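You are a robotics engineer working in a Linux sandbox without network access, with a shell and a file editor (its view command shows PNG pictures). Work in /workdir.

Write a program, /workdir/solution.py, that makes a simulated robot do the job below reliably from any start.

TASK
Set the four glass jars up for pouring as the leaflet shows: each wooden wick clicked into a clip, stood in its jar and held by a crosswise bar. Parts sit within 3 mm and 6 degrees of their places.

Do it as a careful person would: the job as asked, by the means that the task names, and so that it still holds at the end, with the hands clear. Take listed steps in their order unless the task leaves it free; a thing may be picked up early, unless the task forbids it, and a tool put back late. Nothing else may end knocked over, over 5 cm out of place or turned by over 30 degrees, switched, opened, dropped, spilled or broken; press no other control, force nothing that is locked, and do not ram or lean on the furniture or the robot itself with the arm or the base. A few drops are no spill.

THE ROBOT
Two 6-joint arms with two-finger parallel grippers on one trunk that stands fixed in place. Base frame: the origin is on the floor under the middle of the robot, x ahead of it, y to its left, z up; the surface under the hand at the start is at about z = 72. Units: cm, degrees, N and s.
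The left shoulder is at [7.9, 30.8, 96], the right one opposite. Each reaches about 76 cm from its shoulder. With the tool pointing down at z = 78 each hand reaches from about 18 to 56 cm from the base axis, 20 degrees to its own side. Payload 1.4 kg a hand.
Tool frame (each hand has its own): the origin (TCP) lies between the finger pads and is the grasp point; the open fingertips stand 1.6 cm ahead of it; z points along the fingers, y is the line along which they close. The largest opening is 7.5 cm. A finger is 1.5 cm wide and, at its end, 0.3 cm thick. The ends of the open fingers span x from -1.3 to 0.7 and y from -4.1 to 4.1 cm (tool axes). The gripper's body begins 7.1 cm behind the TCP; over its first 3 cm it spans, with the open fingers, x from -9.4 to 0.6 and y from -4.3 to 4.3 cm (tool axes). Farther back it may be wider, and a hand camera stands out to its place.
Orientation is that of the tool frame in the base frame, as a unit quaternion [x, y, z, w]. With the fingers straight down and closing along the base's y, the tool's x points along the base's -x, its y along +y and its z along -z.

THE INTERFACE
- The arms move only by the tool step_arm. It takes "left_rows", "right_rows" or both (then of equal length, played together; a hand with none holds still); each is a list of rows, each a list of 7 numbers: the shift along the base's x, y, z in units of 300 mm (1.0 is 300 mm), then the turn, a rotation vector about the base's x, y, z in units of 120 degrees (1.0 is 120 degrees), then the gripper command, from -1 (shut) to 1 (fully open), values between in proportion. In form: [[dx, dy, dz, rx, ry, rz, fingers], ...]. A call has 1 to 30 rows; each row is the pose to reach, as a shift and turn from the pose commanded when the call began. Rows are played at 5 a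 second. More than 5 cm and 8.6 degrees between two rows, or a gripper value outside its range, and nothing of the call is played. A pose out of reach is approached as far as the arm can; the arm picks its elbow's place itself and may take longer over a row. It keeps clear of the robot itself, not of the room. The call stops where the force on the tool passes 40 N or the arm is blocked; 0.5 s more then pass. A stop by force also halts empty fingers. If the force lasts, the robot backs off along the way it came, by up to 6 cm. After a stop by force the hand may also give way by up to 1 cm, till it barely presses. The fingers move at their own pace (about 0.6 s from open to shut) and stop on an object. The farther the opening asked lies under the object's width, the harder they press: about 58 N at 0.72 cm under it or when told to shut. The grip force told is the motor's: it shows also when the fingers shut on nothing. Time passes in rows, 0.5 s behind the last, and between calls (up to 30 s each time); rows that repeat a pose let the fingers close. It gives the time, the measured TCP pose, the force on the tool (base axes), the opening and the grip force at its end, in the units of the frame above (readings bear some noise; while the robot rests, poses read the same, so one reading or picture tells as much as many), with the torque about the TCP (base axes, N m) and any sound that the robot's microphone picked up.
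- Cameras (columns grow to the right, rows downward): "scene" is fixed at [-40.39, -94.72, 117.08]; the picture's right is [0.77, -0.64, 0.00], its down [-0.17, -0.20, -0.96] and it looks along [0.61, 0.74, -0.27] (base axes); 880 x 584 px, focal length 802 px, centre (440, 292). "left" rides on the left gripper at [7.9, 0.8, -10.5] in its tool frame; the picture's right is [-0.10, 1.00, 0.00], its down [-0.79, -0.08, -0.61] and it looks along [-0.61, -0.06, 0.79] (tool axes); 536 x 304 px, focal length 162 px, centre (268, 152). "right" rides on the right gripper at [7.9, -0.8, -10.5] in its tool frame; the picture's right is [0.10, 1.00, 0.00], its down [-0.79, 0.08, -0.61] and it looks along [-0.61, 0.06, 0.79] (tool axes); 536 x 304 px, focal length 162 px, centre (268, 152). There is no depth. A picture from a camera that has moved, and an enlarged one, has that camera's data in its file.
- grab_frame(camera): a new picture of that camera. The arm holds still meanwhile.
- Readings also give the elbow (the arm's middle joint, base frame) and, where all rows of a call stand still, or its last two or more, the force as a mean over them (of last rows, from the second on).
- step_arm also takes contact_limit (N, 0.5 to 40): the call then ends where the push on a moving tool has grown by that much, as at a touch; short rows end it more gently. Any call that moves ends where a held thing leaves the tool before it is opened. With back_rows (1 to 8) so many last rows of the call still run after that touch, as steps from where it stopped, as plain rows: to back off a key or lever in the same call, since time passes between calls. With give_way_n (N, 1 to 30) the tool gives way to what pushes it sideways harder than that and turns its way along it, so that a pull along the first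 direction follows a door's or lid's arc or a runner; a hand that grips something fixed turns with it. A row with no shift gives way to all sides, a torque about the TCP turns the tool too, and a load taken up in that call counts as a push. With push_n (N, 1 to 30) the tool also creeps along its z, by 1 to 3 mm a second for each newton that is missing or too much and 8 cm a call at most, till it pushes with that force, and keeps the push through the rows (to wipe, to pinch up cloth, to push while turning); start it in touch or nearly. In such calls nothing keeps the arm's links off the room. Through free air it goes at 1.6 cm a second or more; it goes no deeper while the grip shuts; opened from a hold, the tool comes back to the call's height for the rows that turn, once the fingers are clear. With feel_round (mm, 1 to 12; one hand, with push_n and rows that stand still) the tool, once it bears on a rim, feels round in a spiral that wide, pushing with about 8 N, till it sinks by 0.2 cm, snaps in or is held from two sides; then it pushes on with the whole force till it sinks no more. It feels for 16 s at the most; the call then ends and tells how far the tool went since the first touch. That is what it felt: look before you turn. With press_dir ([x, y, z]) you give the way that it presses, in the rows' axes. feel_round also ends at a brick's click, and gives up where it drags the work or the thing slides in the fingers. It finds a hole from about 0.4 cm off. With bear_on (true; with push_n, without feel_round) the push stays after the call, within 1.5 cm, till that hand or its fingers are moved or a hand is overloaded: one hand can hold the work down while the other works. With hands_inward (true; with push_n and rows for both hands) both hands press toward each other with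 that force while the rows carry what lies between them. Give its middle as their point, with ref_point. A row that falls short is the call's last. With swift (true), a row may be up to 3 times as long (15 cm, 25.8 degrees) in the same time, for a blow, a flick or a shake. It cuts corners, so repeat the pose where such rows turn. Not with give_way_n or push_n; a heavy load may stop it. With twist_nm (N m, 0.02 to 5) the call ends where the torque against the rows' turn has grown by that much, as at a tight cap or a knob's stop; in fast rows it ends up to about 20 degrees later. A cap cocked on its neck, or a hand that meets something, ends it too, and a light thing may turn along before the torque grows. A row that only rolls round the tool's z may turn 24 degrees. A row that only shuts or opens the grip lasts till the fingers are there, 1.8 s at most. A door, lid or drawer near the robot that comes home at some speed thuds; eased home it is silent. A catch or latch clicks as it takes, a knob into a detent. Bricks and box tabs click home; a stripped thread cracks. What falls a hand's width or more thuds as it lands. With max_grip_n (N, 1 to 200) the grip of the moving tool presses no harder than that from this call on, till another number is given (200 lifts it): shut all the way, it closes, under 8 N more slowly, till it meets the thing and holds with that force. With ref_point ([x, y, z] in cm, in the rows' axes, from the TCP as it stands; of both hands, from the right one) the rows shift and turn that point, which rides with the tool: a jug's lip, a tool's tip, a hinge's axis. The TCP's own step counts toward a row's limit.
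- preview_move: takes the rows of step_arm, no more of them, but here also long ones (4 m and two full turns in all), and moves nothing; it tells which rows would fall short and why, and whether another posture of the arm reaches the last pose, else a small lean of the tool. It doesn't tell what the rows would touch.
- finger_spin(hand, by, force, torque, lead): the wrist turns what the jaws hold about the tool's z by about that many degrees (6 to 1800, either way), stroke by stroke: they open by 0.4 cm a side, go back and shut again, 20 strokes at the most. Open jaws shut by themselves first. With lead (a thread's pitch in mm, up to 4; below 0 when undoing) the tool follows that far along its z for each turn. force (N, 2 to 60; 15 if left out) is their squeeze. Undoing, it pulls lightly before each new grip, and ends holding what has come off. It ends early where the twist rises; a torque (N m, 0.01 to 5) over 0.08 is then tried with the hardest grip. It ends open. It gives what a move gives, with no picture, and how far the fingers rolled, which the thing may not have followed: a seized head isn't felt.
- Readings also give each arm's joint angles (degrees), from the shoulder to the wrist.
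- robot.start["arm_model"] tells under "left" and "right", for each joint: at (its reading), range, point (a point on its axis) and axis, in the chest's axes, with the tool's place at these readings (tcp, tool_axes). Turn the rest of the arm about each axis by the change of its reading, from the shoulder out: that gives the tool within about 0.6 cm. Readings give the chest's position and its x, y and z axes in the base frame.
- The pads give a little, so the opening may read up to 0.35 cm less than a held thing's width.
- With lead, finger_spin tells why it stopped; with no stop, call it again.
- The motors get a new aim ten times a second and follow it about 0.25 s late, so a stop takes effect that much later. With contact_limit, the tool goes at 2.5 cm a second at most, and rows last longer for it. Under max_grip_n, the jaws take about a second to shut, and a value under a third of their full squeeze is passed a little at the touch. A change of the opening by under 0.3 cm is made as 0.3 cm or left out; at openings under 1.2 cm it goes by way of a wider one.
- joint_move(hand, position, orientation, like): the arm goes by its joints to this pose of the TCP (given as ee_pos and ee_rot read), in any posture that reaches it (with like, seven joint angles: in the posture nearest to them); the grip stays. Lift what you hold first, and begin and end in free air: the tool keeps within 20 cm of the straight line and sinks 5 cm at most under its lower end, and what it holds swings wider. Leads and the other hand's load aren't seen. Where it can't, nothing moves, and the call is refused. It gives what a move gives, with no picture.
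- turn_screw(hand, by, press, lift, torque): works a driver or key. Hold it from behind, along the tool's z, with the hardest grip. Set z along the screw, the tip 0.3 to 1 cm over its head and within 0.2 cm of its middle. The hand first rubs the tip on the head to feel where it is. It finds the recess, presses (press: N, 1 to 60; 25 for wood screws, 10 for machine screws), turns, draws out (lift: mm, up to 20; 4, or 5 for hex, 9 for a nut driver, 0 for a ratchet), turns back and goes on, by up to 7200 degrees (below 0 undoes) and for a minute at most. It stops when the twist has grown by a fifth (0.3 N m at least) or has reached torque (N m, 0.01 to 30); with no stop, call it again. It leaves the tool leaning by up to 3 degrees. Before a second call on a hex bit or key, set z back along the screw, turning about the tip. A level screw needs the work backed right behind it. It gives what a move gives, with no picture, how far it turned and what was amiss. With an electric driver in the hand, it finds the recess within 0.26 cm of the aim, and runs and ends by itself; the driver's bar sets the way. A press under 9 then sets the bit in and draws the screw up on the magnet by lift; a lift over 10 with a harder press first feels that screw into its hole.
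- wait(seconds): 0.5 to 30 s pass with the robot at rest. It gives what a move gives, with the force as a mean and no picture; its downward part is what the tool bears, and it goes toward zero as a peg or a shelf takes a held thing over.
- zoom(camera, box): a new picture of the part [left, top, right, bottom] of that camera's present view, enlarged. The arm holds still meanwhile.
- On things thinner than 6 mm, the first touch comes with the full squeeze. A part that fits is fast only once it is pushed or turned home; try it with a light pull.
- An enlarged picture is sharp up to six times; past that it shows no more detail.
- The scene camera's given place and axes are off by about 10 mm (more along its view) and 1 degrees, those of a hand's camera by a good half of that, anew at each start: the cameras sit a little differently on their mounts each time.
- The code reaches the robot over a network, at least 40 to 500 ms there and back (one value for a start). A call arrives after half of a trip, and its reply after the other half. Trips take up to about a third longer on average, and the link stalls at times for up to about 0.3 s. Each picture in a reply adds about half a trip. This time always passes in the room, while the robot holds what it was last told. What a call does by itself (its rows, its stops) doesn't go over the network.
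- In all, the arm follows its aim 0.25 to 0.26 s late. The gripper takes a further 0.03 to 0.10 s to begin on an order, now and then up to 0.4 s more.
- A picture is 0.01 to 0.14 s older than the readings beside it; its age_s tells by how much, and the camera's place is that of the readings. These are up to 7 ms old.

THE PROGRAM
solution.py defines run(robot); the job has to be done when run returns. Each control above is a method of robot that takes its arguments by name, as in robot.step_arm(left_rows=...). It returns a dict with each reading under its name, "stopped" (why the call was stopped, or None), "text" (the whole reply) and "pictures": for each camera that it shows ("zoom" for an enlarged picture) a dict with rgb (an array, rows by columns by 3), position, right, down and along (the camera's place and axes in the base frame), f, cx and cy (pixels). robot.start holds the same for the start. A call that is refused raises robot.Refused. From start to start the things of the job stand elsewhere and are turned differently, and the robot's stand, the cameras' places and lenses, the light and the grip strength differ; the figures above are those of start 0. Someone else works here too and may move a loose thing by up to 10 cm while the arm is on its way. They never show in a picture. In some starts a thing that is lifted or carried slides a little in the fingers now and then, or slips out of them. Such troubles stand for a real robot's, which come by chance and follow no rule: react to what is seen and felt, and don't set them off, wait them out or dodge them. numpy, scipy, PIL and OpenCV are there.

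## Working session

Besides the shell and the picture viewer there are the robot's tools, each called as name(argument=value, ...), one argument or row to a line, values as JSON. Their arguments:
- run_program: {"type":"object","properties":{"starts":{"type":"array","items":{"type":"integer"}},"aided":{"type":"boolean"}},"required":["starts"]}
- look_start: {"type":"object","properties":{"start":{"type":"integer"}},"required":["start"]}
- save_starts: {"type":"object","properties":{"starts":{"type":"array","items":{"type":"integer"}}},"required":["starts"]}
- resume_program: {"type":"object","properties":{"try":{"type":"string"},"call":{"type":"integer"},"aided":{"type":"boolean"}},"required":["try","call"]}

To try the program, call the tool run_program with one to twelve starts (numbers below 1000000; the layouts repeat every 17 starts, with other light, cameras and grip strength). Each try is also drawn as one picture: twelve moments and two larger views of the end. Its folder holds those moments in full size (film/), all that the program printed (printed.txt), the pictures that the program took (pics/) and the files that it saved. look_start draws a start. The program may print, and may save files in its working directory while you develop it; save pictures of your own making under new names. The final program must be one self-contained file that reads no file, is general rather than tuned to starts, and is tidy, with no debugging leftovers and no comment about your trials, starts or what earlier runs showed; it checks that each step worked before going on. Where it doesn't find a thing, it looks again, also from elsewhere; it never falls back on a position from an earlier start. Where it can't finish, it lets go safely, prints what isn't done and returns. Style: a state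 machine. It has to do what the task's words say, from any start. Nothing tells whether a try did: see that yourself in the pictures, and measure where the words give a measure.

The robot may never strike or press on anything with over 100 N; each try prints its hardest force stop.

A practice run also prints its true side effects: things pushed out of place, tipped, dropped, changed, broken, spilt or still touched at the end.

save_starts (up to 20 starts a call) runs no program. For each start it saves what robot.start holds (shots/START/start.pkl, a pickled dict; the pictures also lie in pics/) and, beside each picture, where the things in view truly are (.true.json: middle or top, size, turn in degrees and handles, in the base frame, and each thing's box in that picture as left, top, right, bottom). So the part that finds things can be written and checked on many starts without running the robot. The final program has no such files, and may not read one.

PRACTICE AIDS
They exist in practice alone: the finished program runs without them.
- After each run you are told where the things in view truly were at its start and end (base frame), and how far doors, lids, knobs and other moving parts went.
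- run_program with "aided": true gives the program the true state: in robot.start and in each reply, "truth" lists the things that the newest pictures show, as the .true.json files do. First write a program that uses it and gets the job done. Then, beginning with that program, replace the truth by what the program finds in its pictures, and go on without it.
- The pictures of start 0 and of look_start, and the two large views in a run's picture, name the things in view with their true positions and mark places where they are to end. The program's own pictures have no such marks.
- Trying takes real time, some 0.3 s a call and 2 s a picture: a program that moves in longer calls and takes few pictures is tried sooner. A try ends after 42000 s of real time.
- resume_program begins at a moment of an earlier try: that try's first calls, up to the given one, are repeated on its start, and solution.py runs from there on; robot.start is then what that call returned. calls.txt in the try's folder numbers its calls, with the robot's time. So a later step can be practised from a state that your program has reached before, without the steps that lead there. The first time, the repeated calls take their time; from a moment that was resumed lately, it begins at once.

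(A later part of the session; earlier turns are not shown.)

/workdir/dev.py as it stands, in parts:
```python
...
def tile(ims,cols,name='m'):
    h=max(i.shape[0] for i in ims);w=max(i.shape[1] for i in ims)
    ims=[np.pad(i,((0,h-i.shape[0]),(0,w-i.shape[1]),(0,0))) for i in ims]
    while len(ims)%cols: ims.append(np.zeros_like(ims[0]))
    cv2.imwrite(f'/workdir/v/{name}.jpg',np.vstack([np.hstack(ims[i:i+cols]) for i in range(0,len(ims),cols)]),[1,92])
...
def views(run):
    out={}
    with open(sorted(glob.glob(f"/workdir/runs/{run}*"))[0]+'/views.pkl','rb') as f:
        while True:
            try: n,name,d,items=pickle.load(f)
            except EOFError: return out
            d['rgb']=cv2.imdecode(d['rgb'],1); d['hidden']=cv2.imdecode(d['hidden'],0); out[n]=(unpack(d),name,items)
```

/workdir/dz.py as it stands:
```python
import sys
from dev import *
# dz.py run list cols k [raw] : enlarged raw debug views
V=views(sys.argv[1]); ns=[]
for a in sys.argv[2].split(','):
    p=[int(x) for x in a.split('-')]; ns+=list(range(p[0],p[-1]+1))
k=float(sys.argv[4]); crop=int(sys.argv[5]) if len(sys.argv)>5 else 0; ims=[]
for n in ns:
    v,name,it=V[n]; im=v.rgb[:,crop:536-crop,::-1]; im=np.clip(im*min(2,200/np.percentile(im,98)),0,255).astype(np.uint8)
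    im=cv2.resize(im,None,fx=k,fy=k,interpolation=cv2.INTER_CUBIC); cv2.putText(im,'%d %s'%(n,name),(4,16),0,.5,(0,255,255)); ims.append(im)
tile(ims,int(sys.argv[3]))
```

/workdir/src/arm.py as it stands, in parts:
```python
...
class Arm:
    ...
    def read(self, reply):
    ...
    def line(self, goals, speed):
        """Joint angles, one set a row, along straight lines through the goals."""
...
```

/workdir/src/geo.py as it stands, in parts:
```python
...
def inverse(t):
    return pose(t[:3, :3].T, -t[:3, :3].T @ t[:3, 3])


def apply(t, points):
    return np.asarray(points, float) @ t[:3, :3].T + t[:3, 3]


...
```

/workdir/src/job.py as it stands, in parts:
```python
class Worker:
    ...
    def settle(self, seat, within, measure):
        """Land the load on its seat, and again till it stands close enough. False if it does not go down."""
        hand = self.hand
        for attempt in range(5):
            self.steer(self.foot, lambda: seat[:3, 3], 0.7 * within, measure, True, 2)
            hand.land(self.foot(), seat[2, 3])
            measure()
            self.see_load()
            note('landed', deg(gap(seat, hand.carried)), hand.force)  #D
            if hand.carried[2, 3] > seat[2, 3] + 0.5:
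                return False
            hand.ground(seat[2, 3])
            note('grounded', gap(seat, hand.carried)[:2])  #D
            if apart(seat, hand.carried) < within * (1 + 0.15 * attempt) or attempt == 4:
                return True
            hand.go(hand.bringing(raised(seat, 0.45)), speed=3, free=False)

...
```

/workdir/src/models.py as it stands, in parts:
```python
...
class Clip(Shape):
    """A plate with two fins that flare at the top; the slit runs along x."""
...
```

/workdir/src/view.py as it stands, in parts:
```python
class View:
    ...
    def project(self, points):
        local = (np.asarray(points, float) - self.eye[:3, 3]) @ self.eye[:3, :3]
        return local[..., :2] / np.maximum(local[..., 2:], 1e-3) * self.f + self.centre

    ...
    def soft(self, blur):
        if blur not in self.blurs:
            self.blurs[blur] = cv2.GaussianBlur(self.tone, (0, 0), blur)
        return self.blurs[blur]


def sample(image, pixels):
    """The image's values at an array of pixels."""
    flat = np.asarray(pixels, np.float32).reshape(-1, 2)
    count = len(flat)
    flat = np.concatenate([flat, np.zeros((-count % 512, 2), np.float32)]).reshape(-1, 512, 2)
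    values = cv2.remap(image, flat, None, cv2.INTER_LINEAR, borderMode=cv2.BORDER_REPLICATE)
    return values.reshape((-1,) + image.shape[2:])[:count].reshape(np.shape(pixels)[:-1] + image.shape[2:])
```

```bash
cd /workdir && ls runs/024_start37/film
```

```text
00_0s.png
01_77s.png
02_127s.png
03_249s.png
04_387s.png
05_666s.png
06_825s.png
07_1130s.png
08_1393s.png
09_1909s.png
10_2233s.png
11_2607s.png
```

```bash
cd /workdir && python3 dz.py 024_start37 106,316,345,363,131,397,443,317 4 1.6 140
```

```text
(no output)
```

View /workdir/v/m.jpg

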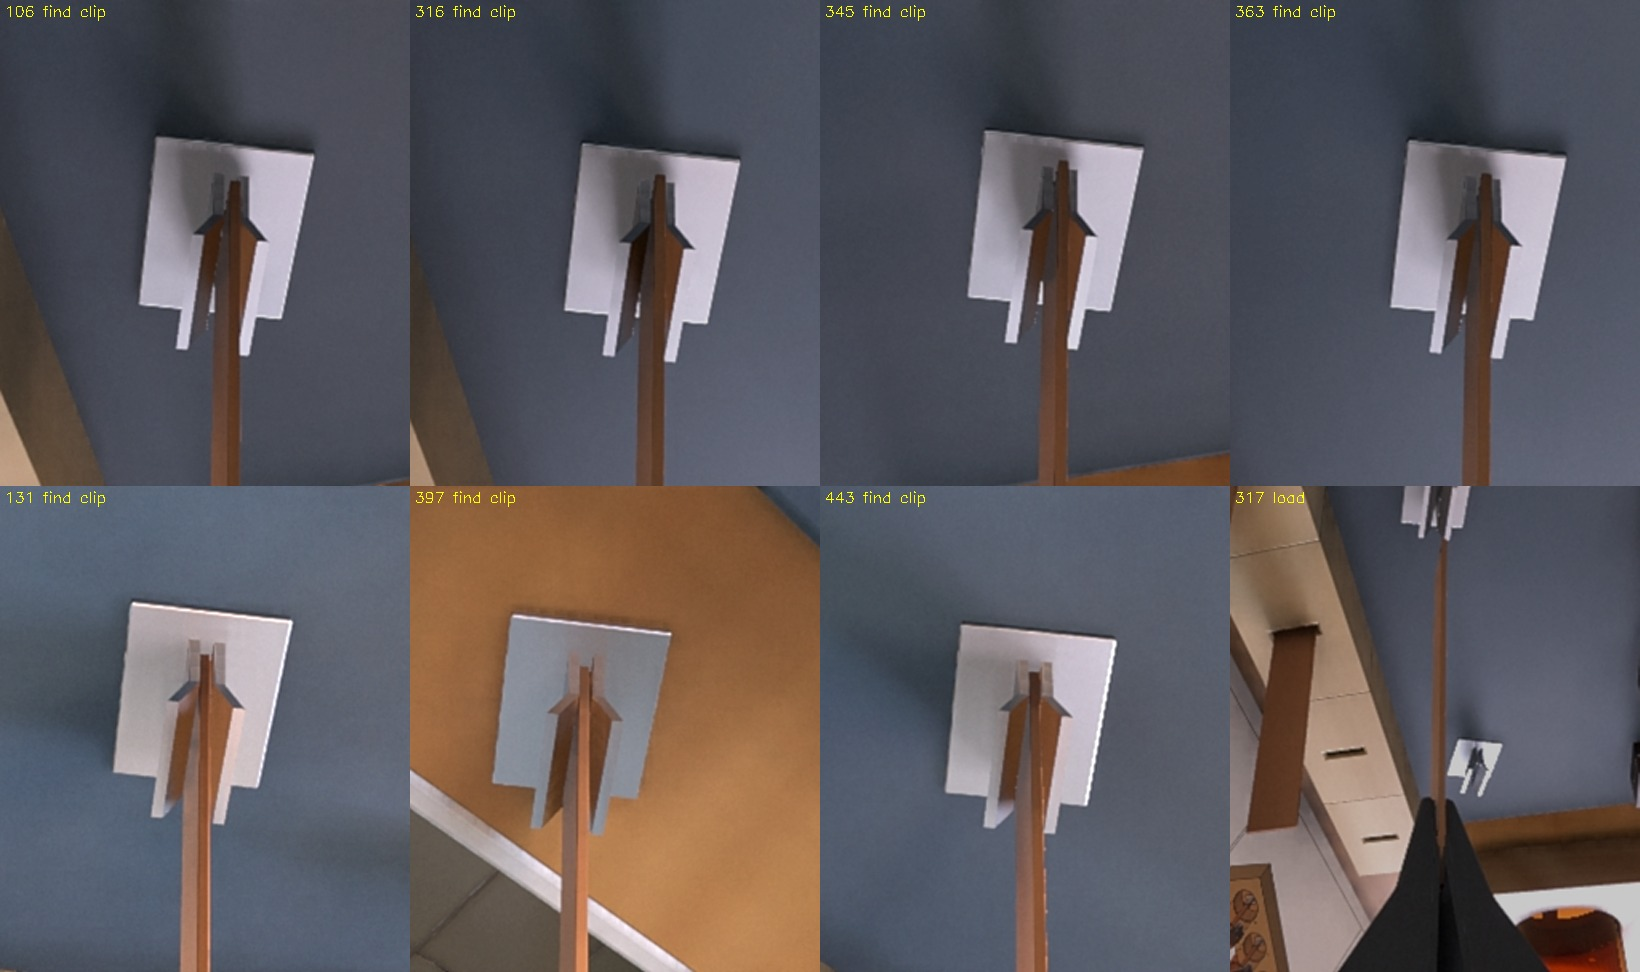

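```bash
cd /workdir && grep -n "pressed" runs/02[34]*/dbg.txt | cut -c6-140 | sed 's/dbg.txt//' 
```

```text
023_start0/:308:[108 c201] pressed 16 True [-2.  -1.8 20.1] [ 0.01  0.29  0.02 -0.21  0.   -0.04]
023_start0/:441:[152 c291] pressed 12 True [-3.1 -1.  15.5] [-0.09  0.32 -0.07 -0.1  -0.01 -0.03]
023_start0/:592:[199 c395] pressed 12 True [ 0.1  1.6 13.3] [ 0.02  0.23  0.3  -0.72  0.01  0.01]
023_start0/:722:[239 c491] pressed 16 True [-1.9 -1.3 18.7] [ 0.04  0.3   0.01 -0.22  0.12  0.05]
023_start1/:282:[103 c188] pressed 12 True [ 3.2  1.  14.8] [ 0.05  0.29  0.13 -0.24 -0.28  0.02]
023_start1/:428:[151 c287] pressed 16 True [-3.3 -0.9 20. ] [-0.1   0.46 -0.06 -0.19 -0.09  0.01]
023_start1/:563:[196 c378] pressed 16 True [-3.4 -0.9 17.7] [-0.07  0.41  0.   -0.1  -0.45  0.02]
023_start1/:665:[230 c449] pressed 8 True [-1.2  0.5 10. ] [ 0.02  0.16  0.2  -0.32  0.19  0.  ]
023_start10/:316:[111 c209] pressed 12 True [-1.7 -0.7 14.6] [-0.03  0.36  0.03 -0.13 -0.03 -0.01]
023_start10/:536:[175 c350] pressed 16 True [-0.3  0.5 19.5] [-0.03  0.34  0.16 -0.35  0.06 -0.01]
023_start10/:664:[217 c437] pressed 16 True [-3.8 -0.3 18.2] [ 0.13  0.5   0.12 -0.56 -0.18  0.07]
023_start10/:924:[297 c602] pressed 12 True [-1.8  0.5 13.6] [ 0.12  0.35  0.04 -0.2   0.15 -0.03]
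023_start7/:329:[114 c229] pressed 28 False [-0.6  0.8 28.8] [ 0.09  1.59  0.39 -0.5  -0.24 -0.11]
023_start7/:479:[162 c331] pressed 16 True [-2.1 -0.3 20.5] [ 0.02  0.63  0.16 -0.53 -0.13 -0.02]
023_start7/:608:[204 c418] pressed 12 True [-2.2  0.4 14.6] [ 0.02  0.53  0.12 -0.47 -0.02  0.01]
023_start7/:727:[245 c497] pressed 12 True [-1.8 -0.8 13.8] [ 0.01  0.49  0.11 -0.3  -0.17 -0.06]
024_start36/:313:[112 c201] pressed 12 True [ 0.4  0.2 14.1] [ 0.09  0.58  0.14 -0.57 -0.06  0.06]
024_start36/:483:[165 c310] pressed 12 True [-3.  -1.3 17.6] [ 0.17  0.75  0.11 -0.98 -0.06  0.12]
024_start36/:566:[193 c367] pressed 12 True [-0.8 -0.4 12.6] [-0.05  0.68  0.1  -0.71 -0.06 -0.02]
024_start36/:685:[235 c442] pressed 12 True [ 0.1 -0.6 14.9] [-0.01  0.43  0.31 -0.59  0.18 -0.01]
024_start37/:299:[106 c200] pressed 28 False [-0.8  0.3 27. ] [ 0.02  1.51  0.47 -0.1   0.41 -0.06]
024_start37/:391:[131 c253] pressed 16 True [-2.8 -1.2 19.4] [ 0.14  0.45  0.13 -0.48 -0.01  0.01]
024_start37/:913:[316 c575] pressed 28 False [-2.9 -0.8 26.4] [-0.01  1.19  0.31 -0.12  0.52 -0.06]
024_start37/:1020:[345 c639] pressed 28 False [-1.9 -0.8 29.3] [ 0.09  1.16  0.43 -0.28  0.4  -0.09]
024_start37/:1086:[363 c684] pressed 28 False [-0.7  0.6 26.7] [-0.07  1.15  0.41 -0.17  0.41 -0.1 ]
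024_start37/:1219:[397 c760] pressed 12 True [-4.3 -0.7 13.7] [ 0.14  0.5   0.01 -0.31  0.01  0.  ]
024_start37/:1365:[443 c859] pressed 16 True [-2.5 -2.  17.5] [ 0.1   0.55 -0.01 -0.22  0.09 -0.01]
024_start38/:431:[221 c317] pressed 8 True [-4.6 -2.1 12.7] [ 0.12  0.29 -0.01 -0.11  0.13 -0.  ]
024_start38/:629:[281 c441] pressed 16 True [-3.2 -0.5 18.8] [ 0.    0.59  0.09 -0.8   0.11 -0.01]
024_start38/:747:[319 c519] pressed 12 True [-5.7 -0.8 13.4] [ 0.08  0.36  0.05 -0.14 -0.11  0.  ]
024_start39/:301:[106 c190] pressed 12 True [-2.2  1.4 15.3] [ 0.03  0.45  0.13 -0.54  0.01  0.01]
024_start39/:401:[139 c259] pressed 12 True [-2.3  1.9 15.6] [ 0.05  0.5   0.14 -0.67  0.31  0.18]
024_start39/:511:[174 c338] pressed 28 False [-3.3 -0.6 26.5] [0.09 1.22 0.23 0.03 0.2  0.01]
024_start39/:574:[192 c377] pressed 16 True [-4.3 -1.  16.5] [-0.01  0.41  0.   -0.09  0.31 -0.05]
024_start39/:708:[237 c465] pressed 12 True [-2.  -1.1 14. ] [ 0.05  0.48 -0.1  -0.1  -0.11 -0.01]
024_start40/:319:[111 c203] pressed 12 True [-4.4  1.6 18.5] [-0.    0.54  0.04 -0.58 -0.   -0.  ]
024_start40/:752:[240 c450] pressed 16 True [-4.4 -1.7 18.3] [ 0.09  0.4   0.1  -0.23 -0.1  -0.03]
024_start40/:1233:[395 c711] pressed 12 True [-1.9  0.6 14.7] [-0.01  0.31  0.09 -0.12  0.01  0.01]
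024_start42/:292:[105 c196] pressed 8 True [-3.9 -3.  10.7] [-0.01  0.31  0.04 -0.27 -0.11  0.05]
024_start42/:427:[149 c283] pressed 8 True [-3.7 -0.3 14.2] [-0.    0.31 -0.04 -0.16 -0.11  0.01]
024_start42/:586:[198 c385] pressed 12 True [-4.3 -1.3 13.7] [-0.05  0.37 -0.   -0.09  0.43 -0.02]
024_start43/:386:[206 c284] pressed 12 True [-3.7  4.9 14.8] [ 0.06  0.7   0.02 -0.57 -0.01  0.03]
024_start43/:516:[246 c369] pressed 16 True [-2.9 -2.3 19.2] [ 0.1   0.65  0.19 -1.   -0.69  0.01]
024_start43/:675:[295 c477] pressed 12 True [-2.3  0.4 14. ] [-0.02  0.51  0.06 -0.33 -0.25  0.06]
024_start45/:315:[110 c205] pressed 12 True [-0.8 -1.3 16.8] [ 0.06  0.45  0.01 -0.32  0.11  0.01]
024_start45/:451:[154 c294] pressed 12 True [ 0.1  0.6 14. ] [-0.03  0.52  0.03 -0.41  0.02 -0.01]
024_start45/:676:[227 c430] pressed 12 True [-2.  -0.4 13.9] [ 0.05  0.55  0.04 -0.26  0.57  0.09]
024_start45/:788:[263 c509] pressed 12 True [-0.1 -0.2 13.4] [ 0.02  0.53  0.04 -0.4   0.05 -0.03]
```

```bash
cd /workdir && cat dev.py && cat > slit_test.py <<'EOF'
import sys,glob,re
from dev import *
rows=[]; ims=[]
for d in sorted(glob.glob('runs/02[34]_*')):
    L=open(d+'/dbg.txt').read().split('\n'); V=None
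    for i,l in enumerate(L):
        if ' pressed ' not in l: continue
        V=V or views(d[5:])
        n=int(l.split()[0][1:]); ok=l.split()[4]
        g=[x for x in L[i-4:i] if 'grounded' in x][-1].split('grounded')[1]
        v,name,it=V[n]; clip=it[0][1]
        side=np.sign(apply(inverse(clip),v.eye[:3,3])[0])
        # near long edge of the wick as hidden mask tells: profile along the slit on the level of the rest
        xs=np.arange(0.2,1.05,0.01)
        best_=None
        prof=[]
        for y in np.arange(-0.12,0.121,0.02):
            px=v.project(apply(clip,np.c_[side*xs,y+0*xs,Clip.REST+0*xs]))
            t=sample(v.soft(0.8),px); prof.append(t[:,0]-t[:,2])
        prof=np.array(prof); p=prof[4:9].mean(0)
        drop=np.convolve(p,np.r_[-np.ones(5),0,np.ones(5)]/5,'same'); drop[:6]=drop[-6:]=0
        k=drop.argmax()
        hid=sample(v.hidden.astype(np.float32),v.project(apply(clip,np.c_[side*xs,0*xs,Clip.REST+0*xs])))
        print(d[5:],n,ok,g,'side',side,'direct %.2f'%(side*(xs[k]-0.65)),'drop %.2f'%drop[k],'hidden end %.2f'%(side*(xs[(hid>0.5).sum()-1]-0.65)))
        c=v.project(apply(clip,(side*0.65,0,0.2))).astype(int); im=v.rgb[:,:,::-1].copy()
        im=cv2.resize(cv2.getRectSubPix(im,(60,60),tuple(map(float,c))),None,fx=3,fy=3,interpolation=cv2.INTER_CUBIC)
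        u=(v.project(apply(clip,(side*xs[k],0,0.2)))-c+30)*3; cv2.line(im,(int(u[0])-25,int(u[1])),(int(u[0])-12,int(u[1])),(0,255,0))
        cv2.putText(im,'%s %s %.2f'%(d[14:],ok[0],side*(xs[k]-0.65)),(2,14),0,.45,(0,255,255) if ok=='True' else (0,0,255)); ims.append(im)
tile(ims,9)
EOF
python3 slit_test.py
```

```text
import pickle,json,glob,os,sys
def load(*parts):
    for p in parts: exec(compile(open(f'/workdir/src/{p}.py').read(),p,'exec'),globals())
load('geo','arm','view','shape')
np.set_printoptions(precision=2,suppress=True,linewidth=200)
def pic(path):
    p=json.load(open(path+'.json')); p['rgb']=cv2.imread(path+'.png')[:,:,::-1].copy(); return p
def draw(view,shape,place,im=None,k=2,col=(0,255,0)):
    if im is None: im=cv2.resize(view.rgb[:,:,::-1],None,fx=k,fy=k,interpolation=cv2.INTER_CUBIC)
    _,px,_=traces(view,shape,place)
    for u in px: cv2.circle(im,tuple(int(round(x*16)) for x in (u+.5)*k-.5),14,col,-1,cv2.LINE_AA,4)
    return im
def tile(ims,cols,name='m'):
    h=max(i.shape[0] for i in ims);w=max(i.shape[1] for i in ims)
    ims=[np.pad(i,((0,h-i.shape[0]),(0,w-i.shape[1]),(0,0))) for i in ims]
    while len(ims)%cols: ims.append(np.zeros_like(ims[0]))
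    cv2.imwrite(f'/workdir/v/{name}.jpg',np.vstack([np.hstack(ims[i:i+cols]) for i in range(0,len(ims),cols)]),[1,92])
def deg(g): return np.r_[g[:3],np.degrees(g[3:])]
def shapefit(make,p0,items,spread=(2,2,2,5,5,5),rounds=5,reach=3,sp=None):
    """items: list of [views,place]; joint fit of shape parameters and places"""
    from scipy.optimize import least_squares
    p=np.array(p0,float)
    for it in range(rounds):
        sh=make(p); obs=[]
        for i,(views,pl) in enumerate(items):
            pl=items[i][1]=track(views,sh,pl,spread,(reach,2)).place
            for v in views:
                pts,px,n=traces(v,sh,pl)
                idx=np.array([np.abs(sh.points-q).sum(1).argmin() for q in pts])
                off,st=edges_near(v,px,n,reach,0.8)
                w=(st/(st+.03))**2*np.exp(-.5*(off/(reach*.5))**2); b=w.argmax(1); a=np.arange(len(b))
                obs.append((i,v,idx,px+n*off[a,b][:,None],n,np.sqrt(w[a,b])))
        def res(x):
            s=make(x[:len(p)]).points
            if len(s)!=len(sh.points): raise Exception('count')
            return np.concatenate([np.sum((v.project(apply(moved(items[i][1],x[len(p)+6*i:][:6]),s[idx]))-u)*n,1)*w for i,v,idx,u,n,w in obs]+[(x[:len(p)]-p0)*(sp if sp is not None else 3)]+[x[len(p):]*.5])
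        o=least_squares(res,np.r_[p,np.zeros(6*len(items))],loss='soft_l1',f_scale=.4,max_nfev=8)
        p=o.x[:len(p)]
        for i in range(len(items)): items[i][1]=moved(items[i][1],o.x[len(p)+6*i:][:6])
    print('rms',np.std(o.fun).round(2),'p',np.round(p,3).tolist())
    return p
load('models','hand','scene')
def note(*a): pass
def show(*a,**k): pass
def unpack(d):
    v=View(dict(rgb=d['rgb'],right=X,down=Y,along=Z,position=(0,0,0),f=d['f'],cx=d['centre'][0]+.5,cy=d['centre'][1]+.5)); v.eye=d['eye'].copy(); v.hidden=d['hidden'].copy(); return v
def bgr(v,mask=True,k=1):
    im=v.rgb[:,:,::-1].copy()
    if mask: cv2.drawContours(im,cv2.findContours(v.hidden,cv2.RETR_LIST,cv2.CHAIN_APPROX_NONE)[0],-1,(255,0,255),1)
    return im if k==1 else cv2.resize(im,None,fx=k,fy=k,interpolation=cv2.INTER_CUBIC)
def views(run):
    out={}
    with open(sorted(glob.glob(f"/workdir/runs/{run}*"))[0]+'/views.pkl','rb') as f:
        while True:
            try: n,name,d,items=pickle.load(f)
            except EOFError: return out
            d['rgb']=cv2.imdecode(d['rgb'],1); d['hidden']=cv2.imdecode(d['hidden'],0); out[n]=(unpack(d),name,items)
023_start0 108 True  0.0 0.02 side -1.0 direct -0.00 drop 0.41 hidden end -0.13
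023_start0 152 True  0.04 0.02 side -1.0 direct -0.00 drop 0.36 hidden end -0.17
023_start0 199 True  0.01 0.0 side -1.0 direct -0.00 drop 0.34 hidden end -0.12
023_start0 239 True  0.01 0.0 side -1.0 direct -0.00 drop 0.35 hidden end -0.13
023_start1 103 True  0.06 0.02 side -1.0 direct 0.08 drop 0.24 hidden end -0.07
023_start1 151 True  0.02 0.02 side -1.0 direct 0.02 drop 0.29 hidden end -0.14
023_start1 196 True  0.06 0.02 side -1.0 direct 0.08 drop 0.30 hidden end -0.07
023_start1 230 True  0.06 0.01 side -1.0 direct 0.03 drop 0.31 hidden end -0.08
023_start10 111 True  0.08 0.02 side -1.0 direct 0.02 drop 0.30 hidden end -0.06
023_start10 175 True  0.11 0.01 side -1.0 direct 0.02 drop 0.22 hidden end -0.04
023_start10 217 True  0.03 0.01 side -1.0 direct 0.03 drop 0.27 hidden end -0.11
023_start10 297 True  0.09 0.01 side -1.0 direct 0.01 drop 0.20 hidden end -0.24
023_start7 114 False  0.06 0.03 side -1.0 direct 0.30 drop 0.19 hidden end -0.08
023_start7 162 True  0.01 0.02 side -1.0 direct 0.02 drop 0.27 hidden end -0.14
023_start7 204 True  0.01 0.02 side -1.0 direct 0.01 drop 0.26 hidden end -0.14
023_start7 245 True  0.02 0.0 side -1.0 direct 0.03 drop 0.31 hidden end -0.12
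024_start36 112 True  [ 0.01 -0.    0.2 ] side -1.0 direct 0.02 drop 0.33 hidden end -0.14
024_start36 165 True  [ 0.13 -0.    0.2 ] side -1.0 direct 0.07 drop 0.23 hidden end -0.03
024_start36 193 True  [0.03 0.01 0.2 ] side -1.0 direct 0.02 drop 0.25 hidden end -0.10
024_start36 235 True  [0.08 0.02 0.2 ] side -1.0 direct 0.06 drop 0.29 hidden end -0.06
024_start37 106 False  [-0.1   0.04  0.2 ] side -1.0 direct -0.07 drop 0.17 hidden end -0.23
024_start37 131 True  [-0.02 -0.03  0.2 ] side -1.0 direct 0.02 drop 0.30 hidden end -0.15
024_start37 316 False  [-0.08  0.03  0.2 ] side -1.0 direct -0.23 drop 0.25 hidden end -0.21
024_start37 345 False  [-0.06  0.03  0.2 ] side -1.0 direct -0.25 drop 0.24 hidden end -0.20
024_start37 363 False  [-0.07  0.04  0.2 ] side -1.0 direct -0.20 drop 0.23 hidden end -0.21
024_start37 397 True  [0.18 0.01 0.2 ] side -1.0 direct 0.02 drop 0.31 hidden end 0.04
024_start37 443 True  [ 0.  -0.   0.2] side -1.0 direct -0.00 drop 0.30 hidden end -0.14
024_start38 221 True  [-0.03 -0.03  0.2 ] side -1.0 direct 0.02 drop 0.30 hidden end -0.17
024_start38 281 True  [ 0.06 -0.01  0.2 ] side -1.0 direct 0.04 drop 0.23 hidden end -0.09
024_start38 319 True  [-0.1   0.04  0.2 ] side -1.0 direct -0.19 drop 0.22 hidden end -0.24
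024_start39 106 True  [-0.01  0.01  0.2 ] side -1.0 direct 0.02 drop 0.36 hidden end -0.13
024_start39 139 True  [ 0.   -0.01  0.2 ] side -1.0 direct 0.03 drop 0.26 hidden end -0.14
024_start39 174 False  [ 0.02 -0.01  0.2 ] side -1.0 direct 0.01 drop 0.39 hidden end -0.13
024_start39 192 True  [-0.01  0.02  0.2 ] side -1.0 direct 0.01 drop 0.29 hidden end -0.15
024_start39 237 True  [ 0.03 -0.01  0.2 ] side -1.0 direct 0.05 drop 0.33 hidden end -0.11
024_start40 111 True  [ 0.01 -0.    0.2 ] side -1.0 direct 0.02 drop 0.32 hidden end -0.16
024_start40 240 True  [0.03 0.01 0.2 ] side -1.0 direct 0.02 drop 0.20 hidden end -0.11
024_start40 395 True  [-0.01  0.02  0.2 ] side -1.0 direct 0.05 drop 0.18 hidden end -0.15
024_start42 105 True  [ 0.01 -0.    0.2 ] side -1.0 direct 0.03 drop 0.31 hidden end -0.13
024_start42 149 True  [ 0.02 -0.01  0.2 ] side -1.0 direct 0.03 drop 0.22 hidden end -0.11
024_start42 198 True  [0.07 0.03 0.2 ] side -1.0 direct 0.05 drop 0.08 hidden end -0.08
024_start43 206 True  [0.01 0.02 0.2 ] side -1.0 direct 0.05 drop 0.23 hidden end -0.13
024_start43 246 True  [-0.02 -0.01  0.2 ] side -1.0 direct 0.03 drop 0.25 hidden end -0.17
024_start43 295 True  [ 0.   -0.02  0.2 ] side -1.0 direct -0.00 drop 0.29 hidden end -0.13
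024_start45 110 True  [0.07 0.   0.2 ] side -1.0 direct 0.02 drop 0.28 hidden end -0.07
024_start45 154 True  [-0.01 -0.03  0.2 ] side -1.0 direct 0.01 drop 0.23 hidden end -0.14
024_start45 227 True  [0.1  0.01 0.2 ] side -1.0 direct 0.09 drop 0.09 hidden end -0.08
024_start45 263 True  [-0.01 -0.02  0.2 ] side -1.0 direct 0.01 drop 0.24 hidden end -0.14
```

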